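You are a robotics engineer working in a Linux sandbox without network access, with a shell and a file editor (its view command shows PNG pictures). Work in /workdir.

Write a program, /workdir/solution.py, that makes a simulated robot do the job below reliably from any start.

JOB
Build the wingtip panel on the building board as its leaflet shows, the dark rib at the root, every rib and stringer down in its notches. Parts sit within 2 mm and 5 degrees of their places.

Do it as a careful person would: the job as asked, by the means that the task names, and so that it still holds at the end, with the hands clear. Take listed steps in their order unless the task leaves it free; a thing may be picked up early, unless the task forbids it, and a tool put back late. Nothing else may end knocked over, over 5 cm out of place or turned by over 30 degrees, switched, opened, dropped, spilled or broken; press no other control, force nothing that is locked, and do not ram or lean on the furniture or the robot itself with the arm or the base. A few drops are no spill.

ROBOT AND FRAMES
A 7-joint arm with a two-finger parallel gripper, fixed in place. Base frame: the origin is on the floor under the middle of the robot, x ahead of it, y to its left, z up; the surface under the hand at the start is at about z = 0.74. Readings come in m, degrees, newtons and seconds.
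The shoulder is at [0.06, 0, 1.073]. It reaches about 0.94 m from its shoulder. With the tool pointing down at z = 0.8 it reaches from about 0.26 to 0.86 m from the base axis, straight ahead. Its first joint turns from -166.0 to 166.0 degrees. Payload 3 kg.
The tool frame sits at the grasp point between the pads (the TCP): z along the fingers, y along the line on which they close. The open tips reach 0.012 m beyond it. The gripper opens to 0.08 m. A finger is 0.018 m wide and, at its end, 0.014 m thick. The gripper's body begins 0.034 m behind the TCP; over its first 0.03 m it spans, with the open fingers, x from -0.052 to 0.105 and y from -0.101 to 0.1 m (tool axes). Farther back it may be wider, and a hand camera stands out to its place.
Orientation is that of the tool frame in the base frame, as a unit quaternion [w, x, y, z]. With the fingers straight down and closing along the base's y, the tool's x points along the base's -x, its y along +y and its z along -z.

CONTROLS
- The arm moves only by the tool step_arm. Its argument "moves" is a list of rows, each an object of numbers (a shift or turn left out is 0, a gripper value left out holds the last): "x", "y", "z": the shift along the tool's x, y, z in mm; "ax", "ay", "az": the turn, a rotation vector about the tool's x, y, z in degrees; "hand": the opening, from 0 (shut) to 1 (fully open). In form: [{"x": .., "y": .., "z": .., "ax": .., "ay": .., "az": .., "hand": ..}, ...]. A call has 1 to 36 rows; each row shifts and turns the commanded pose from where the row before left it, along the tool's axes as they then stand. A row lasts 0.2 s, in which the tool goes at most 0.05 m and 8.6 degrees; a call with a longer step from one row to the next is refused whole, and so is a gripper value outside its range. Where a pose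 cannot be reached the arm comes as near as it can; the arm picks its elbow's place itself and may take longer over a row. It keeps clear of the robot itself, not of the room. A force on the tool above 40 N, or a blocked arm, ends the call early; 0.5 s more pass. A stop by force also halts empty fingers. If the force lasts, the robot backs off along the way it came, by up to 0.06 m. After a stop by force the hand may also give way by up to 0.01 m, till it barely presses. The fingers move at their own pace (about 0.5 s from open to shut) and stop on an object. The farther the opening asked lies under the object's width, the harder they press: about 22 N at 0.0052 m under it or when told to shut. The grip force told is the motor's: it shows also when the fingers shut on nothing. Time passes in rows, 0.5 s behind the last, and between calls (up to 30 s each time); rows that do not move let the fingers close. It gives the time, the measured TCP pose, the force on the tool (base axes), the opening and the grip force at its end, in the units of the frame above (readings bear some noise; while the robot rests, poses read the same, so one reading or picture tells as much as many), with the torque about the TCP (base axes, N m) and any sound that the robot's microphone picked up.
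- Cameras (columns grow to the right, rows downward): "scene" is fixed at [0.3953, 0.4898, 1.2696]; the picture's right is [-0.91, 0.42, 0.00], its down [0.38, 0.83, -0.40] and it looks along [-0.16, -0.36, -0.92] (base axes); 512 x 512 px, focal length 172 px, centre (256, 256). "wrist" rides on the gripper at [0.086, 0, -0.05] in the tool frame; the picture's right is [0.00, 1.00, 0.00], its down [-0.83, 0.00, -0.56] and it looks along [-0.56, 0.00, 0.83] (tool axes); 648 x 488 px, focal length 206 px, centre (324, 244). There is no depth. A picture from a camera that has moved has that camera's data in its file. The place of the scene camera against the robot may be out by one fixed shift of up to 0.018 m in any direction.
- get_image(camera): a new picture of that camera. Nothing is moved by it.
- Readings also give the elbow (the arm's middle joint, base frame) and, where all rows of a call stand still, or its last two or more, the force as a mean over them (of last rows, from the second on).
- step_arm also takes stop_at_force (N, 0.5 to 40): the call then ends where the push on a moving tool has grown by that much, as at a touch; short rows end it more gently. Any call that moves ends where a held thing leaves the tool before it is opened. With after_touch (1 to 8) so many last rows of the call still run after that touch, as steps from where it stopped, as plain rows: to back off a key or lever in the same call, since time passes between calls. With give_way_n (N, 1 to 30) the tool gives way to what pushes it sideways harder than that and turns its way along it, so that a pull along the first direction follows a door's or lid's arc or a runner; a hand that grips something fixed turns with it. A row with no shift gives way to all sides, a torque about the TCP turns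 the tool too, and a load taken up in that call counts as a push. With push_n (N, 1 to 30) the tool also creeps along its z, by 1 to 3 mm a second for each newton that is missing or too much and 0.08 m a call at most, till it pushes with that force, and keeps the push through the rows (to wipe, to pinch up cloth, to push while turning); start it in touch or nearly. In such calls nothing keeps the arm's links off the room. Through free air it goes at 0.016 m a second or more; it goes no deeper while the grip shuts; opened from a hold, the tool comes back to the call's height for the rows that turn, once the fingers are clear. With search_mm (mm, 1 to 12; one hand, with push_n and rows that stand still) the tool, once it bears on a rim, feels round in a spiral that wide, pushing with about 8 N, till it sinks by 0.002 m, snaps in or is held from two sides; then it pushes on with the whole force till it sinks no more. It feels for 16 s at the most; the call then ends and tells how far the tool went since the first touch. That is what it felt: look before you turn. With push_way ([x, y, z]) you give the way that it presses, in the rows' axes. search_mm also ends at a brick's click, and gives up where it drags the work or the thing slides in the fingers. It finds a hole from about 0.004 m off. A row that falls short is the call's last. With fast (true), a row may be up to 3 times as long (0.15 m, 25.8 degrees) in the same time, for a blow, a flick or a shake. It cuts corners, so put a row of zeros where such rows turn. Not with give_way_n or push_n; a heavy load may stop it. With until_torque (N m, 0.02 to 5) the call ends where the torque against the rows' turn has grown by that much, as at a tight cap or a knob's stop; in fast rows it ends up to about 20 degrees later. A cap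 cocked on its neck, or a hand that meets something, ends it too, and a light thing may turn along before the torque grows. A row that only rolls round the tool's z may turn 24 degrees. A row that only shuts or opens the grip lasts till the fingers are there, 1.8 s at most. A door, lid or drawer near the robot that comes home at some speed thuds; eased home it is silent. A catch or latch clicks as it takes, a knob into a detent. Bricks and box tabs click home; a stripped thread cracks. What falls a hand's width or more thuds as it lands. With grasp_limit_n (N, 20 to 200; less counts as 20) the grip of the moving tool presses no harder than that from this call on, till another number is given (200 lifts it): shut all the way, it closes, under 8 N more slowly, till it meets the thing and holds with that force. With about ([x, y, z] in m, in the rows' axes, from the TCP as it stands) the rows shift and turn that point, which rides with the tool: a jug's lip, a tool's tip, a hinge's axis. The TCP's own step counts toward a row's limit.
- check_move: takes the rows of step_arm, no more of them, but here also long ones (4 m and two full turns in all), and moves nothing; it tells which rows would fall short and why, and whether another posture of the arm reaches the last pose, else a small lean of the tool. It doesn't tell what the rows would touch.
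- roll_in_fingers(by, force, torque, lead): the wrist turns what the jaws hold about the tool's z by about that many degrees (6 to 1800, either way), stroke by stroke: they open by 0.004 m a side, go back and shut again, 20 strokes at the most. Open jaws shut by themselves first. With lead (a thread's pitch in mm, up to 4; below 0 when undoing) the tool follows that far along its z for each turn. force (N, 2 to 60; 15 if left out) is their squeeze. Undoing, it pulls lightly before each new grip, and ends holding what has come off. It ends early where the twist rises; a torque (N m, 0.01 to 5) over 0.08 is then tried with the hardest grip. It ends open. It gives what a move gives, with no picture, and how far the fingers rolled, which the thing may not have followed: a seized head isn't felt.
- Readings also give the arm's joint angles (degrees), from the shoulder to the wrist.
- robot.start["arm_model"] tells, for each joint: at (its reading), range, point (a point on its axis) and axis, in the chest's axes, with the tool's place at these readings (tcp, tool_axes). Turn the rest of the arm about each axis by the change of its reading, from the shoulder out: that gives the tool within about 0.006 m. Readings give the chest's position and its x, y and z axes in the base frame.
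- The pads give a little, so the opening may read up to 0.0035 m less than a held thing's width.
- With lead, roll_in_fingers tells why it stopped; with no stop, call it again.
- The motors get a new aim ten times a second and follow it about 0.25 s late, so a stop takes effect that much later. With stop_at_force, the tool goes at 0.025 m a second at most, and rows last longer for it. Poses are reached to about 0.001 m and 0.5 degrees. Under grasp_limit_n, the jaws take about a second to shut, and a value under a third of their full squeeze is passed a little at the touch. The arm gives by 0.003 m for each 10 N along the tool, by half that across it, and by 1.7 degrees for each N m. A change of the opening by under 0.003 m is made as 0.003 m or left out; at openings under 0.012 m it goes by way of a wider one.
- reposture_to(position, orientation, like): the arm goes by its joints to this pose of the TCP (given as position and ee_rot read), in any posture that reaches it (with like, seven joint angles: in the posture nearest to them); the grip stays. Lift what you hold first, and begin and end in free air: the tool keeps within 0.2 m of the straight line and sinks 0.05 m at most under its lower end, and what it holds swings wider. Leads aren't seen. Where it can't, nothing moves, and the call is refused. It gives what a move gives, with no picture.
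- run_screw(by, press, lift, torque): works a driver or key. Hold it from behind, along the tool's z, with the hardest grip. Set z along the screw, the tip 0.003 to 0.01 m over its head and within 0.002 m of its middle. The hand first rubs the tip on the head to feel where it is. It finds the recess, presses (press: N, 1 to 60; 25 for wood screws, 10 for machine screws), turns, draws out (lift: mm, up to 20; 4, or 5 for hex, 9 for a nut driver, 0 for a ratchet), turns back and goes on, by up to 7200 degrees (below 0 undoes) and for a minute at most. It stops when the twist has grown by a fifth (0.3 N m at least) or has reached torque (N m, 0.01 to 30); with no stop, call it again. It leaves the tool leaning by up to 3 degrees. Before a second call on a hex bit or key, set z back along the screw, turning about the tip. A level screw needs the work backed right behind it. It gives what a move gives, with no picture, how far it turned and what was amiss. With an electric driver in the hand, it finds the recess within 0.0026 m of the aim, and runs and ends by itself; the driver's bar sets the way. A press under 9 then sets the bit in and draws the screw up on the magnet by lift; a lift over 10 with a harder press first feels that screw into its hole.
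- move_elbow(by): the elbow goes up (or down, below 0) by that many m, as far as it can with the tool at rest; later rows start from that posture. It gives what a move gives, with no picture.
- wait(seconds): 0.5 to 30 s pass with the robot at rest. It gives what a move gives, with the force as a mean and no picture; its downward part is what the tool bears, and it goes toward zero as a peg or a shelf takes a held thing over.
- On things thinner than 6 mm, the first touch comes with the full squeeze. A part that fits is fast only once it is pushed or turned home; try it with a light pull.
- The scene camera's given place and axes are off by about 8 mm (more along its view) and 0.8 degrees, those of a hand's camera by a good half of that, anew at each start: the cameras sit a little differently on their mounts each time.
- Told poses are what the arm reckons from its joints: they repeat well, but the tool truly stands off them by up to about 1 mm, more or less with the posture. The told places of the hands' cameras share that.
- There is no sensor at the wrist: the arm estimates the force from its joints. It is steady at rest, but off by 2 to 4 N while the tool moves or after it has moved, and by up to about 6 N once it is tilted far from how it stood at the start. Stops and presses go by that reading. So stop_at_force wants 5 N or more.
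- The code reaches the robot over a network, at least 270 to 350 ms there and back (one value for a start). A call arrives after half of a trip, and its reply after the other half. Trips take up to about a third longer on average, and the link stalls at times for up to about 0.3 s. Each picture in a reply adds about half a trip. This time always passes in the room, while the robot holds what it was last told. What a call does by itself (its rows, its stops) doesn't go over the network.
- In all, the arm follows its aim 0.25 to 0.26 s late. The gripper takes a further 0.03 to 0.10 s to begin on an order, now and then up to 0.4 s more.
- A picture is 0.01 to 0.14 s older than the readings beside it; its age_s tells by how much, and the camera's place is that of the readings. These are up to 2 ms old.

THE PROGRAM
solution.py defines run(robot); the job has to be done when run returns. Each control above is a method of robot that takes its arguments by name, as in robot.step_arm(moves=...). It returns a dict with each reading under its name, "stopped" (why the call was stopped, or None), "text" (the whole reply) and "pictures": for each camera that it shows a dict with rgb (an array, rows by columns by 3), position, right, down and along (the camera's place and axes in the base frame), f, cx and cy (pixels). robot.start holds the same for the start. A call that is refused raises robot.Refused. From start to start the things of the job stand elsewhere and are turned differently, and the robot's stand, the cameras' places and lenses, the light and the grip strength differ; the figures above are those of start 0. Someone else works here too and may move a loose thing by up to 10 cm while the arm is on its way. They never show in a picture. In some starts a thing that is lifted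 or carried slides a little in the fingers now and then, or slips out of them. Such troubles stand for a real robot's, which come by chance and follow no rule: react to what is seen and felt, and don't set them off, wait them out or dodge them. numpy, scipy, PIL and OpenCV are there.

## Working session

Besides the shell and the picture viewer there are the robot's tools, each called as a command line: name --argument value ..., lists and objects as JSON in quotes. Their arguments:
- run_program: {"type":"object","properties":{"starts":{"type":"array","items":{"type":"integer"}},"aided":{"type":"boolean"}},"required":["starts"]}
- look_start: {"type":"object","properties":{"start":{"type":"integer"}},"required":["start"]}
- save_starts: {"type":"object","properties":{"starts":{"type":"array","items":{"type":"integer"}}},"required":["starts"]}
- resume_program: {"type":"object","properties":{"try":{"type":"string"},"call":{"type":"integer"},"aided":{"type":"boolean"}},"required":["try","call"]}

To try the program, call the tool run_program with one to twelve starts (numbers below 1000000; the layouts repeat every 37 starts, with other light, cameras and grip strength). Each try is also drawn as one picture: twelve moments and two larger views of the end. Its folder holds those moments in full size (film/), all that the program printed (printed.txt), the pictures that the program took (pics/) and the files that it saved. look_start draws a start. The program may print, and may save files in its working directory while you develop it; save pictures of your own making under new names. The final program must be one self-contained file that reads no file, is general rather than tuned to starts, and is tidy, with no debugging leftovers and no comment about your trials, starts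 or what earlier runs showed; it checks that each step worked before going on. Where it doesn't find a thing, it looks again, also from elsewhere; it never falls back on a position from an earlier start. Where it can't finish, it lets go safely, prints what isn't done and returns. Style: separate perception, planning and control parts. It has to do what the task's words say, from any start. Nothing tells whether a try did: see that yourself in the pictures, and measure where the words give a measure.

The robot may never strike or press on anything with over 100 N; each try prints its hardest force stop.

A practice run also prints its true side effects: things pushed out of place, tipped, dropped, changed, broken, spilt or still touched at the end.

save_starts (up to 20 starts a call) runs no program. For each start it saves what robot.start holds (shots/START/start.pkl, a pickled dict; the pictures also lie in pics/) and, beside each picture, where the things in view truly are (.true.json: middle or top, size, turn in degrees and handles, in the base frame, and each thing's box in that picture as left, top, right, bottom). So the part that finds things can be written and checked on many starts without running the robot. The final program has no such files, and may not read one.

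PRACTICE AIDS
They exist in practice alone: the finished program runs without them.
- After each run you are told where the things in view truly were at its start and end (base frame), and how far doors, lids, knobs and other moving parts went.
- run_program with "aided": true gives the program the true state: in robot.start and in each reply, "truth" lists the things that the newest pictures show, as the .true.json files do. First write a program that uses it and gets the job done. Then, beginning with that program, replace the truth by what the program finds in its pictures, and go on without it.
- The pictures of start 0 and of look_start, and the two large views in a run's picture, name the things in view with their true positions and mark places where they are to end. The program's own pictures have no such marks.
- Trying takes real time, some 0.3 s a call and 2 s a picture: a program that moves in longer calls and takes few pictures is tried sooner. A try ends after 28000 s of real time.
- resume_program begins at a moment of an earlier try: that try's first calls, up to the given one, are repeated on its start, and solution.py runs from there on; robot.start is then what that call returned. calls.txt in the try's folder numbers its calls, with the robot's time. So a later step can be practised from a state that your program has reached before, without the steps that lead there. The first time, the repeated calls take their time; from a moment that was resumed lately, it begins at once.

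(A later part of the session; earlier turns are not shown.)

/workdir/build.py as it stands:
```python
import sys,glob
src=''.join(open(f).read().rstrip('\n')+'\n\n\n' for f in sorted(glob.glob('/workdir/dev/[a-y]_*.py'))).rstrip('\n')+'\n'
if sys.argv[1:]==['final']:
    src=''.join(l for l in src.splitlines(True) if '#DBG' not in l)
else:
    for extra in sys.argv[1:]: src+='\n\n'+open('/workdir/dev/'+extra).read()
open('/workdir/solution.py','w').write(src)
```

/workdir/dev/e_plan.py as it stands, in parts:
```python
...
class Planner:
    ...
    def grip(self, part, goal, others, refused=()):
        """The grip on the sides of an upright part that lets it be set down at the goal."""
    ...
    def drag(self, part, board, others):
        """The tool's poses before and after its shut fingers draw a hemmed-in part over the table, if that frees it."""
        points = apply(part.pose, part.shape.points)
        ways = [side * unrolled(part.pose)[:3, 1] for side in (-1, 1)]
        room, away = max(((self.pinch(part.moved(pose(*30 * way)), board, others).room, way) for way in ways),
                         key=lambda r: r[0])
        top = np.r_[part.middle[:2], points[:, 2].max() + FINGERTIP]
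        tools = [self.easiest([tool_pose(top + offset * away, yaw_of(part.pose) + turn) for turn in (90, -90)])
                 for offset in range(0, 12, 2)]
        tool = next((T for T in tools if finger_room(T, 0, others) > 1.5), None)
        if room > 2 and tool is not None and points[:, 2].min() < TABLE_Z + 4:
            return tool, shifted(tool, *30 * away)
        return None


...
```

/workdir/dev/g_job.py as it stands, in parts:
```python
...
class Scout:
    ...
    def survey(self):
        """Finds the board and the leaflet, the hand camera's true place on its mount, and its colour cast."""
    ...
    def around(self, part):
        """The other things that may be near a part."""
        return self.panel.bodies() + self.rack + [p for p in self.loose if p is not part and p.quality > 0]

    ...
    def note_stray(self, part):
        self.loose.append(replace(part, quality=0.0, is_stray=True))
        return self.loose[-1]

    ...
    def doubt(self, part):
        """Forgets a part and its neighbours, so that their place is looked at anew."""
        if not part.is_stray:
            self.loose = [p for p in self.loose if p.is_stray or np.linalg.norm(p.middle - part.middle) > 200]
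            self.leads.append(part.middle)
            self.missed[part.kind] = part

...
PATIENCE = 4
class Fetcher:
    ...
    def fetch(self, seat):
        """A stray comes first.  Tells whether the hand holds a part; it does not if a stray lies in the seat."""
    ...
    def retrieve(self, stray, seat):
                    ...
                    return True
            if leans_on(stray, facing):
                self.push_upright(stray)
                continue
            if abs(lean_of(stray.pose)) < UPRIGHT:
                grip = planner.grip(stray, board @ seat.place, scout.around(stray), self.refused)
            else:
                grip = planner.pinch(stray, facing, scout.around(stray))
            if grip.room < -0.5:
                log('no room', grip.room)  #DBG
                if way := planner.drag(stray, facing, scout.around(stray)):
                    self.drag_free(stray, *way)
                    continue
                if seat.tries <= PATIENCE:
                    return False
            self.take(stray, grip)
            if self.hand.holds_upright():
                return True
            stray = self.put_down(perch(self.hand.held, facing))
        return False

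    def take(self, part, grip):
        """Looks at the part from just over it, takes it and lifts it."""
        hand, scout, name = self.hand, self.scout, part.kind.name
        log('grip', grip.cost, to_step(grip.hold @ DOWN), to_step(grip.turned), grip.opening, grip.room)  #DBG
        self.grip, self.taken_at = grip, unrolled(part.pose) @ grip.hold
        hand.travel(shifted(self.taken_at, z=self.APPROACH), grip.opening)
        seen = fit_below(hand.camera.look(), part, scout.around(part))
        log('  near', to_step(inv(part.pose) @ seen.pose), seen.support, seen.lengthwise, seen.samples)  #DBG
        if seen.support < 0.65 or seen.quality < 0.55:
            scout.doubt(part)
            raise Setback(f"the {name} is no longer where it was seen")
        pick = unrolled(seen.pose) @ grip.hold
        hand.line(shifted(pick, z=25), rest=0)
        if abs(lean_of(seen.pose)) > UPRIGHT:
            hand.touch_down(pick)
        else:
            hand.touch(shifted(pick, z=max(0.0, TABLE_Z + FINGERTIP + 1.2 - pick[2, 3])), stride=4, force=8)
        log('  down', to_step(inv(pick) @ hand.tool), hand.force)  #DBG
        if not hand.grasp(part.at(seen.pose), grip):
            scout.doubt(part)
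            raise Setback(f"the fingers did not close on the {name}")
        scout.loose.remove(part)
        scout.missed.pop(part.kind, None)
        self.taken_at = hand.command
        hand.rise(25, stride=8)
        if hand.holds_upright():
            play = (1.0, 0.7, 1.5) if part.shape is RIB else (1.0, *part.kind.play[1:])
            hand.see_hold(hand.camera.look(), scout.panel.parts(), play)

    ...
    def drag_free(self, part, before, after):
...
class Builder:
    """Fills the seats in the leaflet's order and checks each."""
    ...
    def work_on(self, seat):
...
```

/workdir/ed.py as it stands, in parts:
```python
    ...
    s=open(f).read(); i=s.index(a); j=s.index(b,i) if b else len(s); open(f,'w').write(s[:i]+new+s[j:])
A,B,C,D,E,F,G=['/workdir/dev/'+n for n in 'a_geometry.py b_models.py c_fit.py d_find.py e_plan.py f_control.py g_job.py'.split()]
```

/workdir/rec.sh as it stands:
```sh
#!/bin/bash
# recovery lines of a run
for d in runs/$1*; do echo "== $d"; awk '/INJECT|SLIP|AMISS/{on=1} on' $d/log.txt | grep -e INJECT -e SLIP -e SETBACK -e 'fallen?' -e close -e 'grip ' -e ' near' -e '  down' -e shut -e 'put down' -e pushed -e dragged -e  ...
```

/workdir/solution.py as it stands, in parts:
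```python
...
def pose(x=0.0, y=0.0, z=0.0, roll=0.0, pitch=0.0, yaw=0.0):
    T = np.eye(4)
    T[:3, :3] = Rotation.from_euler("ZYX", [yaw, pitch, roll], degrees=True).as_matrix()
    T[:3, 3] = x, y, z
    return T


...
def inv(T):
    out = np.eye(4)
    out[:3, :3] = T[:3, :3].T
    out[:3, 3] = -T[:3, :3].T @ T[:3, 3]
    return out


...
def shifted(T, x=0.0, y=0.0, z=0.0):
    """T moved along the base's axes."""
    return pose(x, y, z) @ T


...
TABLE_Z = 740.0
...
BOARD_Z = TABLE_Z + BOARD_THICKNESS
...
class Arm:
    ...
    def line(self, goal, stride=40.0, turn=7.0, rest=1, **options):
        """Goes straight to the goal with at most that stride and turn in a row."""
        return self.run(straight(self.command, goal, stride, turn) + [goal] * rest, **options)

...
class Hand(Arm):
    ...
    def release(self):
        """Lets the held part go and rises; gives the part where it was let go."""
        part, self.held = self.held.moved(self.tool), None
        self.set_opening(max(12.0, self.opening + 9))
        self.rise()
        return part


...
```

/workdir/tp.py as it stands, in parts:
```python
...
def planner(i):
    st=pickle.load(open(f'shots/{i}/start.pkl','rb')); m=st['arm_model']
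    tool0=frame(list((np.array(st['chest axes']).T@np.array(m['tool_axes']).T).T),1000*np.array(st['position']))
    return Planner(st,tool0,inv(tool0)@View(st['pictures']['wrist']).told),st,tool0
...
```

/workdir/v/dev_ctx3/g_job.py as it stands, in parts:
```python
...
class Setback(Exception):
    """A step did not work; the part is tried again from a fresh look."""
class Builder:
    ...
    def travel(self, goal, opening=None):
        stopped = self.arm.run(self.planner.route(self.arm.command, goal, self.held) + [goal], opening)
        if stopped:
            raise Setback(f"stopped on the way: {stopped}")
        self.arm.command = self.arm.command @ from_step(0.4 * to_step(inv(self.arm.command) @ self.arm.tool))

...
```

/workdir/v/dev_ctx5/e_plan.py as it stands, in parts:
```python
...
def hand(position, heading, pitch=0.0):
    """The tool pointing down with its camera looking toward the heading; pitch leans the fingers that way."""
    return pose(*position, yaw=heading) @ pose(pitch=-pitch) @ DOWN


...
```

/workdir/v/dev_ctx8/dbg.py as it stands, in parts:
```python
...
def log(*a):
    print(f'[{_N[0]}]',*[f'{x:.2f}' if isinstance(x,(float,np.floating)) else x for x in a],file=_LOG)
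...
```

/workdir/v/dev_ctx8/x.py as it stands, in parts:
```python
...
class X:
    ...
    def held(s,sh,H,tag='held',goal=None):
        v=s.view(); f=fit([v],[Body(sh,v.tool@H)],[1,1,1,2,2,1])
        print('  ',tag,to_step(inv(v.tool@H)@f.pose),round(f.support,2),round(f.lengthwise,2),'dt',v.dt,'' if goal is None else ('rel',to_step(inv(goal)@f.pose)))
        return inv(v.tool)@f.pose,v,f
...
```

View /workdir/v/a.png

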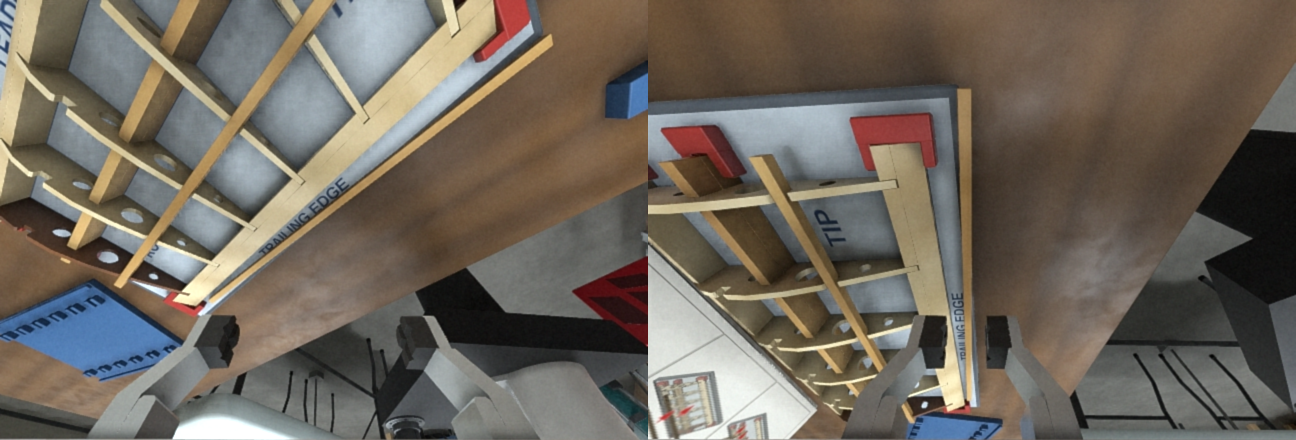

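```bash
cd /workdir; python3 - <<'E'
def sub(f,old,new):
    s=open('dev/'+f).read(); assert s.count(old)==1,(f,old,s.count(old)); open('dev/'+f,'w').write(s.replace(old,new))
sub('g_job.py','''            if grip.room < -0.5:
                log('no room', grip.room)  #DBG
                if way := planner.drag(stray, facing, scout.around(stray)):
                    self.drag_free(stray, *way)
                    continue
                if seat.tries <= PATIENCE:
                    return False
''','''            if grip.room < 1: log('no room', grip.room)  #DBG
            if grip.room < 1 and (way := planner.drag(stray, facing, scout.around(stray))):
                self.drag_free(stray, *way)
                continue
            if grip.room < -0.5 and seat.tries <= PATIENCE:
                return False
''')
sub('g_job.py','''            scout.doubt(part)
            raise Setback(f"the fingers did not close on the {name}")''','''            scout.doubt(part)
            self.refused.append(self.taken_at)
            raise Setback(f"the fingers did not close on the {name}")''')
sub('e_plan.py','''points[:, 2].min() < TABLE_Z + 4:''','''points[:, 2].min() < BOARD_Z + 2.5:''')
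sub('e_plan.py','''draw a hemmed-in part over the table, if that frees it."""''','''draw a hemmed-in part aside, if that frees it."""''')
E
cat > dev/e13.py <<'E'
def run(robot):
    rng=np.random.default_rng(int(abs(robot.start['position'][1])*1e5))
    b=Builder(robot); b.scout.survey(); P=b.scout.panel; hand=b.hand
    b.work_on(P.seats[0]); seat=P.seats[9]
    for k in range(2):
        b.fetcher.fetch(seat)
        T=P.pose@pose(rng.uniform(-15,15),-99.5-k*2,0.5,yaw=rng.uniform(-0.6,0.6))@b.fetcher.grip.turned
        hand.travel(shifted(T@inv(hand.held.pose),z=14)); hand.line(shifted(T@inv(hand.held.pose),z=6))
        log('INJECT margin'); stray=b.scout.note_stray(hand.release())
        for n in range(6):
            seat.tries=n+1
            try:
                if b.fetcher.fetch(seat): print('retrieved',n); break
            except Setback as e: print(e); log('SETBACK',e)
E
python3 build.py e13.py dbg.py; python3 -m py_compile solution.py && echo ok
```

```text
ok
```

run_program --starts '[5,22,25]'

```text
start 5: the program ran to its end; ended at 291 s after 131 calls; force stops 0; side effects: wp stringer1 is still touched; picture: runs/045_start5/film.png
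truly, at the start (base frame, m): building board middle [0.405, 0.504, 0.752], turned -41.0 degrees; leading edge strip middle [0.546, 0.292, 0.763], turned 42.0 degrees; trailing edge strip middle [0.576, 0.259, 0.759], turned 42.0 degrees; slotted spar middle [0.649, 0.179, 0.765], turned 42.0 degrees; dark root rib middle [0.131, 0.693, 0.763], turned -60.0 degrees; wing rib middle [0.097, 0.751, 0.763], turned -60.0 degrees; wing rib middle [0.08, 0.781, 0.763], turned -60.0 degrees; wing rib middle [0.114, 0.722, 0.763], turned -60.0 degrees; wing rib middle [0.148, 0.663, 0.763], turned -60.0 degrees; wing rib middle [0.165, 0.634, 0.763], turned -60.0 degrees; square stringer middle [0.603, 0.229, 0.757], turned 42.0 degrees; square stringer middle [0.626, 0.205, 0.757], turned 42.0 degrees; strip rest middle [0.597, 0.237, 0.751], turned 42.0 degrees
truly, at the end (base frame, m): building board middle [0.405, 0.504, 0.752], turned -41.0 degrees; leading edge strip middle [0.546, 0.292, 0.763], turned 42.0 degrees; trailing edge strip middle [0.357, 0.448, 0.761], turned -41.0 degrees; slotted spar middle [0.649, 0.179, 0.765], turned 42.0 degrees; dark root rib middle [0.131, 0.693, 0.763], turned -60.0 degrees; wing rib middle [0.097, 0.751, 0.763], turned -60.0 degrees; wing rib middle [0.08, 0.781, 0.763], turned -60.0 degrees; wing rib middle [0.114, 0.722, 0.763], turned -60.0 degrees; wing rib middle [0.148, 0.663, 0.763], turned -60.0 degrees; wing rib middle [0.165, 0.634, 0.763], turned -60.0 degrees; square stringer middle [0.328, 0.437, 0.759], turned 139.0 degrees; square stringer middle [0.328, 0.396, 0.761], turned 138.0 degrees; strip rest middle [0.597, 0.237, 0.751], turned 42.0 degrees; leaflet middle [0.561, 0.674, 0.873], turned -45.0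 degrees; rib holder middle [0.122, 0.707, 0.747], turned -60.0 degrees
retrieved 0
retrieved 0

start 22: the program ran to its end; ended at 312 s after 142 calls; force stops 0; side effects: wp stringer1 is still touched; picture: runs/045_start22/film.png
truly, at the start (base frame, m): building board middle [0.699, 0.09, 0.752], turned -93.0 degrees; leading edge strip middle [0.722, -0.159, 0.763], turned 0.0 degrees; trailing edge strip middle [0.722, -0.204, 0.759], turned 0.0 degrees; slotted spar middle [0.725, -0.362, 0.751], turned 179.0 degrees; dark root rib middle [0.691, 0.39, 0.763], turned -82.0 degrees; wing rib middle [0.681, 0.458, 0.763], turned -82.0 degrees; wing rib middle [0.676, 0.491, 0.763], turned -82.0 degrees; wing rib middle [0.686, 0.424, 0.763], turned -82.0 degrees; wing rib middle [0.696, 0.357, 0.763], turned -82.0 degrees; wing rib middle [0.701, 0.323, 0.763], turned -82.0 degrees; square stringer middle [0.722, -0.244, 0.757], turned 0.0 degrees; square stringer middle [0.723, -0.277, 0.757], turned 0.0 degrees; rib holder middle [0.689, 0.407, 0.747], turned -82.0 degrees
truly, at the end (base frame, m): building board middle [0.699, 0.09, 0.752], turned -93.0 degrees; leading edge strip middle [0.722, -0.159, 0.763], turned 0.0 degrees; trailing edge strip middle [0.625, 0.093, 0.761], turned -93.0 degrees; slotted spar middle [0.725, -0.362, 0.751], turned 179.0 degrees; wing rib middle [0.701, 0.323, 0.763], turned -82.0 degrees; square stringer middle [0.575, 0.107, 0.743], turned 87.0 degrees; square stringer middle [0.546, 0.097, 0.768], turned 87.0 degrees; strip rest middle [0.722, -0.234, 0.751], turned 0.0 degrees; rib holder middle [0.689, 0.407, 0.747], turned -82.0 degrees; leaflet middle [0.961, 0.113, 0.873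], turned -89.0 degrees
retrieved 0
retrieved 0

start 25: the program ran to its end; ended at 520 s after 241 calls; force stops 0; side effects: none; picture: runs/045_start25/film.png
truly, at the start (base frame, m): building board middle [0.788, 0.083, 0.752], turned -85.0 degrees; leading edge strip middle [0.753, -0.148, 0.763], turned 1.0 degrees; trailing edge strip middle [0.754, -0.193, 0.759], turned 1.0 degrees; slotted spar middle [0.755, -0.301, 0.765], turned 1.0 degrees; dark root rib middle [0.711, 0.416, 0.763], turned -77.0 degrees; wing rib middle [0.696, 0.482, 0.763], turned -77.0 degrees; wing rib middle [0.689, 0.515, 0.763], turned -77.0 degrees; wing rib middle [0.703, 0.449, 0.763], turned -77.0 degrees; wing rib middle [0.718, 0.383, 0.763], turned -77.0 degrees; wing rib middle [0.726, 0.349, 0.763], turned -77.0 degrees; square stringer middle [0.754, -0.233, 0.757], turned 1.0 degrees; square stringer middle [0.755, -0.266, 0.757], turned 1.0 degrees
truly, at the end (base frame, m): building board middle [0.788, 0.083, 0.752], turned -85.0 degrees; leading edge strip middle [0.753, -0.148, 0.763], turned 1.0 degrees; trailing edge strip middle [0.715, 0.078, 0.761], turned -85.0 degrees; slotted spar middle [0.755, -0.301, 0.765], turned 1.0 degrees; dark root rib middle [0.711, 0.416, 0.763], turned -77.0 degrees; wing rib middle [0.696, 0.482, 0.763], turned -77.0 degrees; wing rib middle [0.689, 0.515, 0.763], turned -77.0 degrees; wing rib middle [0.703, 0.449, 0.763], turned -77.0 degrees; wing rib middle [0.718, 0.383, 0.763], turned -77.0 degrees; wing rib middle [0.726, 0.349, 0.763], turned -77.0 degrees; square stringer middle [0.639, 0.088, 0.743], turned 94.0 degrees; square stringer middle [0.63, 0.06, 0.743], turned 96.0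 degrees; strip rest middle [0.754, -0.223, 0.751], turned 1.0 degrees; leaflet middle [1.023, 0.048, 0.873], turned -90.0 degrees; rib holder middle [0.707, 0.432, 0.747], turned -77.0 degrees
retrieved 0
the fingers did not close on the stringer
the fingers did not close on the stringer
the fingers did not close on the stringer
the fingers did not close on the stringer
the fingers did not close on the stringer
the fingers did not close on the stringer
```

```bash
cd /workdir; ./rec.sh 045_start5 110 12; ./rec.sh 045_start22 110 12; ./rec.sh 045_start25 110 44
```

```text
== runs/045_start5
[52] INJECT margin
[58] fallen? 30 stringer [349.32 421.33 758.91] 138.38 -6.73 0.86
[62] close [349.51 420.35 759. ] 138.36 -0.35 -0.04 0.96 0.61
[62] no room -1.55
[65] dragged [ 0.37 -0.43 11.63 -0.2 0.16 -0.16] [-1.2 1.4 0.8]
[70] fallen? 30 stringer [337.24 405.87 743.55] 138.45 -24.60 0.82
[74] close [336.18 405.48 743.65] 138.28 0.73 -0.02 0.89 0.81
[74] no room -5.00
[77] dragged [ 0.13 0.27 6.43 -0. 0. -0.03] [-2.8 1.8 3. ]
[82] fallen? 30 stringer [333.82 401.24 743.66] 138.61 -23.17 0.85
[86] close [332.19 401.07 743.06] 138.40 0.34 -0.04 0.91 0.81
[86] no room -5.00
== runs/045_start22
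[48] INJECT margin
[54] fallen? 30 stringer [600.57 91.88 759.66] 86.67 -11.37 0.90
[59] close [600.33 92.9 760.23] 86.64 -0.65 0.04 0.90 0.57
[59] no room -0.18
[62] dragged [-0.35 -1.22 12.78 0. 0. 0.08] [0.7 0.4 0. ]
[67] fallen? 30 stringer [587.38 92.76 744.1 ] 87.13 -11.15 0.87
[71] close [586.97 93.7 744.26] 87.06 -3.28 0.03 0.93 0.75
[71] no room -5.00
[74] dragged [ 1.66 -0.64 2.11 -0.1 0.46 -0.19] [ 3.1 -0.3 7. ]
[76] ASTRAY [ 0.26 -0.92 2.91 -0.5 0.41 0.18] [-2.5, 2.4, 13.3, 137.0, -0.1, 41.1, 0.2]
[80] fallen? 30 stringer [562.74 94.56 744.15] 87.02 -2.78 0.79
[84] close [562.45 95.78 743.95] 86.87 0.80 -0.00 0.85 0.79
== runs/045_start25
[59] INJECT margin
[65] fallen? 30 stringer [690.85 63.78 758.75] 93.62 -5.35 0.86
[70] close [690.3 63.43 759.75] 93.57 1.53 -0.01 0.84 0.46
[70] no room -0.07
[73] dragged [-0.01 -0.73 18.17 0.23 0.01 0.13] [-2.2 -0.4 -0.5]
[78] fallen? 30 stringer [680.48 63.4 744.62] 94.04 -13.96 0.82
[82] close [680.7 63.93 743.84] 93.92 -16.60 -0.07 0.95 0.59
[82] no room -5.00
[85] dragged [ 0.4 0.26 2.35 -0.01 0.23 0.02] [-4. -0.1 11.3]
[87] ASTRAY [-0.01 0.19 4.07 -0.01 0.11 0.13] [0.8, 15.6, 5.3, 118.8, -2.0, 45.8, 1.4]
[91] fallen? 30 stringer [655.88 61.38 742.96] 93.58 -12.75 0.87
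[95] close [655.15 62.58 743.81] 93.41 0.31 0.05 0.83 0.74
[95] grip 0.69 [-63. 0. 13. 0. -0. 0.] [ 0. 0. 0. 0. 0. 180.] 19.07 6.47
[97] near [-0.12 -1.05 0.08 0.08 0.02 0.03] 0.95 0.72 259.75
[99] down [ 0.25 -0.22 0.96 0.09 -0.22 -0.12] [-0.2 0.3 0. ]
[100] shut 4.90 6.00 [-0.2 0.3 -0.1]
[102] HOLD [ 0.06 -0.79 0. -0.01 0. -0.58] 0.94 0.75 4.90
[102] grip 0.03 [-63. 0. 13. 0. -0. 0.] [ 0. 0. 0. 0. 0. 180.] 19.01 37.93
[104] near [ 1.22 -0.6 0.14 -0. -0.01 0.05] 0.97 0.75 204.00
[106] down [-0.36 -0.42 1.05 -0.23 -0.12 -0.13] [-0.9 0.7 -0.6]
[107] shut 4.90 6.00 [-0.9 1.3 -1.1]
[109] HOLD [-0.16 -0.65 0. -0. -0. -0.53] 0.96 0.73 4.90
[111] INJECT margin
[117] fallen? 30 stringer [687.13 89.8 759.09] 93.49 -11.36 0.86
[121] close [686.77 90.94 759.45] 93.35 1.28 -0.10 0.94 0.81
[121] no room -0.30
[124] dragged [ 0.28 0.1 16.98 -0.23 -0.12 -0.09] [-0.6 -2.1 -0.6]
[129] fallen? 30 stringer [655.64 61.73 743.66] 93.14 -9.26 0.90
[133] close [655.45 62.81 743.98] 93.02 0.10 0.02 0.81 0.67
[133] grip 0.69 [-63. 0. 13. 0. -0. 0.] [ 0. 0. 0. 0. 0. 180.] 19.02 6.51
[135] near [-0.06 -0.72 0.13 0.08 -0. 0.05] 0.97 0.75 258.50
[137] down [ 0.52 -0.84 -4.41 0.08 0.1 0.15] [-1.3 -1. 1.6]
[138] shut 0.00 6.00 [-2. -1.9 0.1]
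[140] SETBACK the fingers did not close on the stringer
[144] fallen? 30 stringer [655.93 62.57 743.65] 93.05 -9.09 0.89
[148] close [655.38 63.09 743.97] 93.02 -0.16 0.01 0.81 0.74
[148] grip 0.84 [-40.63 0. 13. 0. -0. 0. ] [ 0. 0. 0. 0. 0. 180.] 19.03 6.20
[150] near [-1.36 -0.74 -0.04 0. 0.03 0.02] 0.98 0.63 219.00
[152] down [-0.45 -0.78 -4.55 -0. -0.02 0.12] [-0.9 0.5 -0.6]
[153] shut 0.00 6.00 [-0.4 -0.6 -0.6]
[155] SETBACK the fingers did not close on the stringer
[159] fallen? 30 stringer [677.25 90.28 743.87] 94.16 -15.38 0.89
[163] close [676.7 91.23 744.07] 94.15 -9.04 0.01 0.93 0.66
[163] no room -5.00
```

```bash
cd /workdir; python3 build.py final; python3 chk.py v; wc -l solution.py; grep -n "DBG\|log(\|open(\|truth\|pickle" solution.py | head; cp solution.py v/final_a.py
```

```text
never loaded ['_']
undefined []
2104 lines; long 0
2104 solution.py
```

run_program --starts '[72,73,74,75,76,77,78,79,80,81,82,83]'

```text
start 72: the program ran to its end; ended at 558 s after 350 calls; force stops 0; side effects: none; picture: runs/046_start72/film.png
truly, at the start (base frame, m): building board middle [0.309, 0.496, 0.752], turned -47.0 degrees; leading edge strip middle [0.511, 0.319, 0.763], turned 60.0 degrees; trailing edge strip middle [0.55, 0.297, 0.759], turned 60.0 degrees; slotted spar middle [0.643, 0.244, 0.765], turned 60.0 degrees; dark root rib middle [0.088, 0.721, 0.763], turned -51.0 degrees; wing rib middle [0.045, 0.773, 0.763], turned -51.0 degrees; wing rib middle [0.023, 0.799, 0.763], turned -51.0 degrees; wing rib middle [0.066, 0.747, 0.763], turned -51.0 degrees; wing rib middle [0.11, 0.694, 0.763], turned -51.0 degrees; wing rib middle [0.131, 0.668, 0.763], turned -51.0 degrees; square stringer middle [0.584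, 0.277, 0.757], turned 60.0 degrees; square stringer middle [0.613, 0.261, 0.757], turned 60.0 degrees; strip rest middle [0.576, 0.282, 0.751], turned 60.0 degrees; leaflet middle [0.468, 0.675, 0.873], turned -45.0 degrees
truly, at the end (base frame, m): building board middle [0.309, 0.496, 0.752], turned -47.0 degrees; leading edge strip middle [0.363, 0.547, 0.765], turned -47.0 degrees; trailing edge strip middle [0.256, 0.445, 0.761], turned -47.0 degrees; slotted spar middle [0.324, 0.51, 0.767], turned 133.0 degrees; dark root rib middle [0.214, 0.598, 0.771], turned -47.0 degrees; wing rib middle [0.291, 0.517, 0.771], turned -47.0 degrees; wing rib middle [0.33, 0.476, 0.771], turned -47.0 degrees; wing rib middle [0.407, 0.395, 0.771], turned -46.0 degrees; wing rib middle [0.368, 0.436, 0.771], turned -47.0 degrees; wing rib middle [0.253, 0.558, 0.771], turned -46.0 degrees; square stringer middle [0.295, 0.483, 0.775], turned 134.0 degrees; square stringer middle [0.342, 0.528, 0.781], turned 134.0 degrees; leaflet middle [0.468, 0.675, 0.873], turned -45.0 degrees; rib holder middle [0.077, 0.734, 0.747], turned -51.0 degrees; strip rest middle [0.576, 0.282, 0.751], turned 60.0 degrees
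the stringer has slipped out of the fingers
the panel is built

start 73: the program ran to its end; ended at 492 s after 319 calls; force stops 0; side effects: none; picture: runs/046_start73/film.png
truly, at the start (base frame, m): building board middle [0.37, 0.487, 0.752], turned -42.0 degrees; leading edge strip middle [0.62, 0.342, 0.763], turned 53.0 degrees; trailing edge strip middle [0.656, 0.315, 0.759], turned 53.0 degrees; slotted spar middle [0.742, 0.249, 0.765], turned 53.0 degrees; dark root rib middle [0.102, 0.697, 0.763], turned -60.0 degrees; wing rib middle [0.068, 0.756, 0.763], turned -60.0 degrees; wing rib middle [0.051, 0.785, 0.763], turned -60.0 degrees; wing rib middle [0.085, 0.726, 0.763], turned -60.0 degrees; wing rib middle [0.119, 0.667, 0.763], turned -60.0 degrees; wing rib middle [0.136, 0.638, 0.763], turned -60.0 degrees; square stringer middle [0.688, 0.29, 0.757], turned 53.0 degrees; square stringer middle [0.714, 0.27, 0.757], turned 53.0 degrees; strip rest middle [0.68, 0.296, 0.751], turned 53.0 degrees
truly, at the end (base frame, m): building board middle [0.37, 0.487, 0.752], turned -42.0 degrees; leading edge strip middle [0.419, 0.543, 0.765], turned -42.0 degrees; trailing edge strip middle [0.32, 0.432, 0.761], turned -42.0 degrees; slotted spar middle [0.383, 0.502, 0.767], turned 138.0 degrees; dark root rib middle [0.265, 0.582, 0.771], turned -42.0 degrees; wing rib middle [0.432, 0.432, 0.771], turned -42.0 degrees; wing rib middle [0.307, 0.544, 0.771], turned -42.0 degrees; wing rib middle [0.474, 0.395, 0.771], turned -42.0 degrees; wing rib middle [0.349, 0.507, 0.771], turned -42.0 degrees; wing rib middle [0.39, 0.469, 0.771], turned -42.0 degrees; square stringer middle [0.355, 0.472, 0.775], turned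 138.0 degrees; square stringer middle [0.399, 0.521, 0.781], turned 138.0 degrees; strip rest middle [0.68, 0.296, 0.751], turned 53.0 degrees; leaflet middle [0.538, 0.698, 0.873], turned -45.0 degrees
the panel is built

start 74: the program ran to its end; ended at 533 s after 336 calls; force stops 0; side effects: none; picture: runs/046_start74/film.png
truly, at the start (base frame, m): building board middle [0.396, 0.425, 0.752], turned -51.0 degrees; leading edge strip middle [0.718, 0.159, 0.749], turned 43.0 degrees; trailing edge strip middle [0.601, 0.248, 0.759], turned 45.0 degrees; slotted spar middle [0.748, 0.125, 0.751], turned -130.0 degrees; dark root rib middle [0.174, 0.65, 0.763], turned -68.0 degrees; wing rib middle [0.149, 0.713, 0.763], turned -68.0 degrees; wing rib middle [0.136, 0.744, 0.763], turned -68.0 degrees; wing rib middle [0.162, 0.681, 0.763], turned -68.0 degrees; wing rib middle [0.187, 0.619, 0.763], turned -68.0 degrees; wing rib middle [0.2, 0.587, 0.763], turned -68.0 degrees; square stringer middle [0.629, 0.219, 0.757], turned 45.0 degrees; square stringer middle [0.653, 0.196, 0.757], turned 45.0 degrees; rib holder middle [0.168, 0.666, 0.747], turned -68.0 degrees; leaflet middle [0.577, 0.611, 0.873], turned -46.0 degrees
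truly, at the end (base frame, m): building board middle [0.396, 0.425, 0.752], turned -51.0 degrees; leading edge strip middle [0.453, 0.472, 0.765], turned -51.0 degrees; trailing edge strip middle [0.337, 0.379, 0.761], turned -51.0 degrees; slotted spar middle [0.411, 0.438, 0.767], turned -51.0 degrees; dark root rib middle [0.309, 0.535, 0.771], turned -51.0 degrees; wing rib middle [0.414, 0.404, 0.771], turned -51.0 degrees; wing rib middle [0.484, 0.317, 0.771], turned -51.0 degrees; wing rib middle [0.344, 0.492, 0.771], turned -51.0 degrees; wing rib middle [0.449, 0.36, 0.771], turned -51.0 degrees; wing rib middle [0.379, 0.448, 0.771], turned -51.0 degrees; square stringer middle [0.38, 0.413, 0.775], turned 129.0 degrees; square stringer middle [0.43, 0.454, 0.781], turned 129.0 degrees; leaflet middle [0.577, 0.611, 0.873], turned -46.0 degrees; strip rest middle [0.622, 0.226, 0.751], turned 45.0 degrees; rib holder middle [0.168, 0.666, 0.747], turned -68.0 degrees
the panel is built

start 75: the program ran to its end; ended at 492 s after 319 calls; force stops 0; side effects: none; picture: runs/046_start75/film.png
truly, at the start (base frame, m): building board middle [0.363, 0.397, 0.752], turned -39.0 degrees; leading edge strip middle [0.536, 0.181, 0.763], turned 56.0 degrees; trailing edge strip middle [0.573, 0.156, 0.759], turned 56.0 degrees; slotted spar middle [0.743, 0.11, 0.751], turned -138.0 degrees; dark root rib middle [0.124, 0.639, 0.763], turned -76.0 degrees; wing rib middle [0.108, 0.705, 0.763], turned -76.0 degrees; wing rib middle [0.1, 0.738, 0.763], turned -76.0 degrees; wing rib middle [0.116, 0.672, 0.763], turned -76.0 degrees; wing rib middle [0.132, 0.606, 0.763], turned -76.0 degrees; wing rib middle [0.14, 0.573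, 0.763], turned -76.0 degrees; square stringer middle [0.607, 0.134, 0.757], turned 56.0 degrees; square stringer middle [0.634, 0.116, 0.757], turned 56.0 degrees; leaflet middle [0.553, 0.594, 0.873], turned -45.0 degrees; rib holder middle [0.12, 0.655, 0.747], turned -76.0 degrees
truly, at the end (base frame, m): building board middle [0.363, 0.397, 0.752], turned -39.0 degrees; leading edge strip middle [0.409, 0.454, 0.765], turned -39.0 degrees; trailing edge strip middle [0.316, 0.339, 0.761], turned -39.0 degrees; slotted spar middle [0.375, 0.412, 0.767], turned -39.0 degrees; dark root rib middle [0.254, 0.485, 0.771], turned -39.0 degrees; wing rib middle [0.472, 0.31, 0.771], turned -39.0 degrees; wing rib middle [0.341, 0.415, 0.771], turned -39.0 degrees; wing rib middle [0.428, 0.345, 0.771], turned -39.0 degrees; wing rib middle [0.385, 0.38, 0.771], turned -39.0 degrees; wing rib middle [0.298, 0.45, 0.771], turned -39.0 degrees; square stringer middle [0.391, 0.431, 0.781], turned 141.0 degrees; square stringer middle [0.35, 0.381, 0.775], turned 141.0 degrees; strip rest middle [0.598, 0.14, 0.751], turned 56.0 degrees; leaflet middle [0.553, 0.594, 0.873], turned -45.0 degrees
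the panel is built

start 76: the program ran to its end; ended at 535 s after 335 calls; force stops 0; side effects: none; picture: runs/046_start76/film.png
truly, at the start (base frame, m): building board middle [0.467, 0.436, 0.752], turned -47.0 degrees; leading edge strip middle [0.585, 0.227, 0.763], turned 46.0 degrees; trailing edge strip middle [0.649, 0.217, 0.759], turned 41.0 degrees; slotted spar middle [0.744, 0.089, 0.759], turned 23.0 degrees; dark root rib middle [0.252, 0.709, 0.763], turned -13.0 degrees; wing rib middle [0.186, 0.724, 0.763], turned -13.0 degrees; wing rib middle [0.153, 0.732, 0.763], turned -13.0 degrees; wing rib middle [0.219, 0.717, 0.763], turned -13.0 degrees; wing rib middle [0.285, 0.701, 0.763], turned -13.0 degrees; wing rib middle [0.318, 0.694, 0.763], turned -13.0 degrees; square stringer middle [0.676, 0.187, 0.757], turned 41.0 degrees; square stringer middle [0.698, 0.162, 0.757], turned 41.0 degrees; strip rest middle [0.669, 0.194, 0.751], turned 41.0 degrees
truly, at the end (base frame, m): building board middle [0.467, 0.436, 0.752], turned -47.0 degrees; leading edge strip middle [0.521, 0.487, 0.765], turned -47.0 degrees; trailing edge strip middle [0.413, 0.385, 0.761], turned -47.0 degrees; slotted spar middle [0.482, 0.449, 0.767], turned 133.0 degrees; dark root rib middle [0.372, 0.539, 0.771], turned -47.0 degrees; wing rib middle [0.564, 0.334, 0.771], turned -47.0 degrees; wing rib middle [0.411, 0.498, 0.771], turned -47.0 degrees; wing rib middle [0.449, 0.457, 0.771], turned -47.0 degrees; wing rib middle [0.526, 0.375, 0.771], turned -47.0 degrees; wing rib middle [0.487, 0.416, 0.771], turned -47.0 degrees; square stringer middle [0.453, 0.422, 0.775], turned 133.0 degrees; square stringer middle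 [0.5, 0.467, 0.781], turned 133.0 degrees; strip rest middle [0.669, 0.194, 0.751], turned 41.0 degrees; leaflet middle [0.641, 0.592, 0.873], turned -45.0 degrees
the panel is built

start 77: the program ran to its end; ended at 551 s after 354 calls; force stops 0; side effects: none; picture: runs/046_start77/film.png
truly, at the start (base frame, m): building board middle [0.433, 0.484, 0.752], turned -44.0 degrees; leading edge strip middle [0.612, 0.272, 0.763], turned 67.0 degrees; trailing edge strip middle [0.654, 0.254, 0.759], turned 67.0 degrees; slotted spar middle [0.753, 0.213, 0.765], turned 67.0 degrees; dark root rib middle [0.256, 0.743, 0.763], turned -35.0 degrees; wing rib middle [0.2, 0.781, 0.763], turned -35.0 degrees; wing rib middle [0.172, 0.801, 0.763], turned -35.0 degrees; wing rib middle [0.228, 0.762, 0.763], turned -35.0 degrees; wing rib middle [0.284, 0.724, 0.763], turned -35.0 degrees; wing rib middle [0.312, 0.704, 0.763], turned -35.0 degrees; square stringer middle [0.691, 0.239, 0.757], turned 67.0 degrees; square stringer middle [0.721, 0.226, 0.757], turned 67.0 degrees
truly, at the end (base frame, m): building board middle [0.433, 0.484, 0.752], turned -44.0 degrees; leading edge strip middle [0.484, 0.537, 0.765], turned -44.0 degrees; trailing edge strip middle [0.381, 0.43, 0.761], turned -44.0 degrees; slotted spar middle [0.447, 0.498, 0.767], turned 136.0 degrees; dark root rib middle [0.332, 0.581, 0.771], turned -44.0 degrees; wing rib middle [0.453, 0.464, 0.771], turned -44.0 degrees; wing rib middle [0.494, 0.426, 0.771], turned -44.0 degrees; wing rib middle [0.534, 0.386, 0.771], turned -44.0 degrees; wing rib middle [0.373, 0.542, 0.771], turned -44.0 degrees; wing rib middle [0.413, 0.503, 0.771], turned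 -44.0 degrees; square stringer middle [0.418, 0.469, 0.775], turned 136.0 degrees; square stringer middle [0.463, 0.516, 0.781], turned 136.0 degrees; strip rest middle [0.681, 0.243, 0.751], turned 67.0 degrees; leaflet middle [0.583, 0.725, 0.873], turned -46.0 degrees
the panel is built

start 78: the program ran to its end; ended at 579 s after 359 calls; force stops 0; side effects: none; picture: runs/046_start78/film.png
truly, at the start (base frame, m): building board middle [0.437, 0.407, 0.752], turned 139.0 degrees; leading edge strip middle [0.616, 0.235, 0.763], turned 55.0 degrees; trailing edge strip middle [0.653, 0.21, 0.759], turned 55.0 degrees; slotted spar middle [0.777, 0.106, 0.751], turned -137.0 degrees; dark root rib middle [0.182, 0.635, 0.763], turned -70.0 degrees; wing rib middle [0.159, 0.699, 0.763], turned -70.0 degrees; wing rib middle [0.148, 0.731, 0.763], turned -70.0 degrees; wing rib middle [0.17, 0.667, 0.763], turned -70.0 degrees; wing rib middle [0.193, 0.603, 0.763], turned -70.0 degrees; wing rib middle [0.204, 0.571, 0.763], turned -70.0 degrees; square stringer middle [0.686, 0.187, 0.757], turned 55.0 degrees; square stringer middle [0.713, 0.168, 0.757], turned 55.0 degrees; rib holder middle [0.176, 0.651, 0.747], turned -70.0 degrees
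truly, at the end (base frame, m): building board middle [0.437, 0.407, 0.752], turned 139.0 degrees; leading edge strip middle [0.389, 0.352, 0.765], turned 139.0 degrees; trailing edge strip middle [0.485, 0.464, 0.761], turned 139.0 degrees; slotted spar middle [0.424, 0.393, 0.767], turned -41.0 degrees; dark root rib middle [0.543, 0.316, 0.771], turned 139.0 degrees; wing rib middle [0.33, 0.499, 0.771], turned 139.0 degrees; wing rib middle [0.5, 0.353, 0.771], turned 139.0 degrees; wing rib middle [0.416, 0.425, 0.771], turned 139.0 degrees; wing rib middle [0.373, 0.462, 0.771], turned 139.0 degrees; wing rib middle [0.458, 0.389, 0.771], turned 139.0 degrees; square stringer middle [0.45, 0.423, 0.775], turned 139.0 degrees; square stringer middle [0.408, 0.374, 0.781], turned 139.0 degrees; rib holder middle [0.176, 0.651, 0.747], turned -70.0 degrees; leaflet middle [0.573, 0.662, 0.873], turned -45.0 degrees
the panel is built

start 79: the program ran to its end; ended at 571 s after 357 calls; force stops 0; side effects: none; picture: runs/046_start79/film.png
truly, at the start (base frame, m): building board middle [0.405, 0.504, 0.752], turned -41.0 degrees; leading edge strip middle [0.546, 0.292, 0.763], turned 42.0 degrees; trailing edge strip middle [0.576, 0.259, 0.759], turned 42.0 degrees; slotted spar middle [0.649, 0.179, 0.765], turned 42.0 degrees; dark root rib middle [0.131, 0.693, 0.763], turned -60.0 degrees; wing rib middle [0.097, 0.751, 0.763], turned -60.0 degrees; wing rib middle [0.08, 0.781, 0.763], turned -60.0 degrees; wing rib middle [0.114, 0.722, 0.763], turned -60.0 degrees; wing rib middle [0.148, 0.663, 0.763], turned -60.0 degrees; wing rib middle [0.165, 0.634, 0.763], turned -60.0 degrees; square stringer middle [0.603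, 0.229, 0.757], turned 42.0 degrees; square stringer middle [0.626, 0.205, 0.757], turned 42.0 degrees; rib holder middle [0.122, 0.707, 0.747], turned -60.0 degrees
truly, at the end (base frame, m): building board middle [0.405, 0.504, 0.752], turned -41.0 degrees; leading edge strip middle [0.454, 0.56, 0.765], turned -41.0 degrees; trailing edge strip middle [0.356, 0.448, 0.761], turned -41.0 degrees; slotted spar middle [0.418, 0.519, 0.767], turned 139.0 degrees; dark root rib middle [0.3, 0.597, 0.771], turned -41.0 degrees; wing rib middle [0.384, 0.523, 0.771], turned -41.0 degrees; wing rib middle [0.426, 0.486, 0.771], turned -41.0 degrees; wing rib middle [0.511, 0.413, 0.771], turned -41.0 degrees; wing rib middle [0.469, 0.45, 0.771], turned -41.0 degrees; wing rib middle [0.342, 0.56, 0.771], turned -41.0 degrees; square stringer middle [0.391, 0.489, 0.775], turned 139.0 degrees; square stringer middle [0.434, 0.538, 0.781], turned 139.0 degrees; leaflet middle [0.561, 0.674, 0.873], turned -45.0 degrees; strip rest middle [0.597, 0.237, 0.751], turned 42.0 degrees; rib holder middle [0.122, 0.708, 0.747], turned -60.0 degrees
the stringer has slipped out of the fingers
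the panel is built

start 80: the program ran to its end; ended at 575 s after 368 calls; force stops 0; side effects: none; picture: runs/046_start80/film.png
truly, at the start (base frame, m): building board middle [0.386, 0.509, 0.752], turned -49.0 degrees; leading edge strip middle [0.549, 0.291, 0.763], turned 36.0 degrees; trailing edge strip middle [0.575, 0.254, 0.759], turned 36.0 degrees; slotted spar middle [0.639, 0.167, 0.765], turned 36.0 degrees; dark root rib middle [0.106, 0.709, 0.763], turned -37.0 degrees; wing rib middle [0.051, 0.75, 0.763], turned -37.0 degrees; wing rib middle [0.024, 0.77, 0.763], turned -37.0 degrees; wing rib middle [0.079, 0.729, 0.763], turned -37.0 degrees; wing rib middle [0.133, 0.689, 0.763], turned -37.0 degrees; wing rib middle [0.16, 0.668, 0.763], turned -37.0 degrees; square stringer middle [0.599, 0.222, 0.757], turned 36.0 degrees; square stringer middle [0.618, 0.195, 0.757], turned 36.0 degrees; strip rest middle [0.593, 0.23, 0.751], turned 36.0 degrees
truly, at the end (base frame, m): building board middle [0.386, 0.509, 0.752], turned -49.0 degrees; leading edge strip middle [0.443, 0.557, 0.765], turned -49.0 degrees; trailing edge strip middle [0.33, 0.461, 0.761], turned -49.0 degrees; slotted spar middle [0.401, 0.522, 0.767], turned 131.0 degrees; dark root rib middle [0.296, 0.616, 0.771], turned -50.0 degrees; wing rib middle [0.442, 0.446, 0.771], turned -50.0 degrees; wing rib middle [0.478, 0.404, 0.771], turned -50.0 degrees; wing rib middle [0.332, 0.574, 0.771], turned -50.0 degrees; wing rib middle [0.369, 0.531, 0.771], turned -50.0 degrees; wing rib middle [0.405, 0.489, 0.771], turned -50.0 degrees; square stringer middle [0.42, 0.539, 0.781], turned 131.0 degrees; square stringer middle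 [0.371, 0.497, 0.775], turned 131.0 degrees; strip rest middle [0.593, 0.23, 0.751], turned 36.0 degrees; leaflet middle [0.538, 0.697, 0.873], turned -44.0 degrees
the panel is built

start 81: the program ran to its end; ended at 505 s after 327 calls; force stops 0; side effects: none; picture: runs/046_start81/film.png
truly, at the start (base frame, m): building board middle [0.428, 0.543, 0.752], turned -46.0 degrees; leading edge strip middle [0.677, 0.408, 0.763], turned 48.0 degrees; trailing edge strip middle [0.711, 0.378, 0.759], turned 48.0 degrees; slotted spar middle [0.791, 0.306, 0.765], turned 48.0 degrees; dark root rib middle [0.155, 0.744, 0.763], turned -36.0 degrees; wing rib middle [0.1, 0.784, 0.763], turned -36.0 degrees; wing rib middle [0.072, 0.804, 0.763], turned -36.0 degrees; wing rib middle [0.127, 0.764, 0.763], turned -36.0 degrees; wing rib middle [0.182, 0.724, 0.763], turned -36.0 degrees; wing rib middle [0.21, 0.704, 0.763], turned -36.0 degrees; square stringer middle [0.74, 0.351, 0.757], turned 48.0 degrees; square stringer middle [0.765, 0.329, 0.757], turned 48.0 degrees
truly, at the end (base frame, m): building board middle [0.428, 0.543, 0.752], turned -46.0 degrees; leading edge strip middle [0.481, 0.595, 0.765], turned -46.0 degrees; trailing edge strip middle [0.375, 0.492, 0.761], turned -46.0 degrees; slotted spar middle [0.443, 0.557, 0.767], turned 134.0 degrees; dark root rib middle [0.331, 0.644, 0.771], turned -46.0 degrees; wing rib middle [0.527, 0.444, 0.771], turned -46.0 degrees; wing rib middle [0.37, 0.604, 0.771], turned -46.0 degrees; wing rib middle [0.488, 0.484, 0.771], turned -46.0 degrees; wing rib middle [0.41, 0.564, 0.771], turned -46.0 degrees; wing rib middle [0.449, 0.524, 0.771], turned -46.0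 degrees; square stringer middle [0.461, 0.575, 0.781], turned 134.0 degrees; square stringer middle [0.414, 0.53, 0.775], turned 134.0 degrees; leaflet middle [0.568, 0.726, 0.873], turned -44.0 degrees; strip rest middle [0.733, 0.358, 0.751], turned 48.0 degrees
the panel is built

start 82: the program ran to its end; ended at 505 s after 320 calls; force stops 0; side effects: none; picture: runs/046_start82/film.png
truly, at the start (base frame, m): building board middle [0.302, 0.465, 0.752], turned -46.0 degrees; leading edge strip middle [0.463, 0.315, 0.763], turned 45.0 degrees; trailing edge strip middle [0.495, 0.283, 0.759], turned 45.0 degrees; slotted spar middle [0.645, 0.225, 0.751], turned 47.0 degrees; dark root rib middle [0.036, 0.685, 0.763], turned -66.0 degrees; wing rib middle [0.009, 0.747, 0.763], turned -66.0 degrees; wing rib middle [-0.005, 0.779, 0.763], turned -66.0 degrees; wing rib middle [0.022, 0.716, 0.763], turned -66.0 degrees; wing rib middle [0.049, 0.654, 0.763], turned -66.0 degrees; wing rib middle [0.063, 0.623, 0.763], turned -66.0 degrees; square stringer middle [0.523, 0.255, 0.757], turned 45.0 degrees; square stringer middle [0.547, 0.231, 0.757], turned 45.0 degrees; rib holder middle [0.029, 0.701, 0.747], turned -66.0 degrees
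truly, at the end (base frame, m): building board middle [0.302, 0.465, 0.752], turned -46.0 degrees; leading edge strip middle [0.355, 0.516, 0.765], turned -46.0 degrees; trailing edge strip middle [0.249, 0.413, 0.761], turned -46.0 degrees; slotted spar middle [0.316, 0.479, 0.767], turned 134.0 degrees; dark root rib middle [0.205, 0.566, 0.771], turned -46.0 degrees; wing rib middle [0.323, 0.445, 0.771], turned -46.0 degrees; wing rib middle [0.4, 0.365, 0.771], turned -46.0 degrees; wing rib middle [0.284, 0.485, 0.771], turned -46.0 degrees; wing rib middle [0.361, 0.405, 0.771], turned -46.0 degrees; wing rib middle [0.245, 0.526, 0.771], turned -46.0 degrees; square stringer middle [0.334, 0.497, 0.781], turned 134.0 degrees; square stringer middle [0.287, 0.452, 0.775], turned 134.0 degrees; strip rest middle [0.516, 0.262, 0.751], turned 45.0 degrees; leaflet middle [0.421, 0.679, 0.873], turned -49.0 degrees
the panel is built

start 83: the program ran to its end; ended at 562 s after 360 calls; force stops 0; side effects: none; picture: runs/046_start83/film.png
truly, at the start (base frame, m): building board middle [0.562, 0.127, 0.752], turned -95.0 degrees; leading edge strip middle [0.558, -0.111, 0.763], turned 0.0 degrees; trailing edge strip middle [0.558, -0.156, 0.759], turned 0.0 degrees; slotted spar middle [0.579, -0.319, 0.751], turned -176.0 degrees; dark root rib middle [0.547, 0.474, 0.763], turned -78.0 degrees; wing rib middle [0.532, 0.541, 0.763], turned -78.0 degrees; wing rib middle [0.525, 0.574, 0.763], turned -78.0 degrees; wing rib middle [0.539, 0.508, 0.763], turned -78.0 degrees; wing rib middle [0.554, 0.441, 0.763], turned -78.0 degrees; wing rib middle [0.561, 0.408, 0.763], turned -78.0 degrees; square stringer middle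 [0.558, -0.196, 0.757], turned 0.0 degrees; square stringer middle [0.558, -0.229, 0.757], turned 0.0 degrees; rib holder middle [0.543, 0.491, 0.747], turned -78.0 degrees
truly, at the end (base frame, m): building board middle [0.562, 0.127, 0.752], turned -95.0 degrees; leading edge strip middle [0.636, 0.121, 0.765], turned -95.0 degrees; trailing edge strip middle [0.488, 0.133, 0.761], turned -95.0 degrees; slotted spar middle [0.582, 0.126, 0.767], turned -95.0 degrees; dark root rib middle [0.575, 0.267, 0.771], turned -95.0 degrees; wing rib middle [0.565, 0.155, 0.771], turned -95.0 degrees; wing rib middle [0.57, 0.211, 0.771], turned -95.0 degrees; wing rib middle [0.551, -0.013, 0.771], turned -95.0 degrees; wing rib middle [0.555, 0.044, 0.771], turned -95.0 degrees; wing rib middle [0.56, 0.1, 0.771], turned -95.0 degrees; square stringer middle [0.607, 0.124, 0.781], turned 85.0 degrees; square stringer middle [0.542, 0.129, 0.775], turned 85.0 degrees; strip rest middle [0.558, -0.186, 0.751], turned 0.0 degrees; leaflet middle [0.8, 0.131, 0.873], turned -89.0 degrees
the panel is built
```

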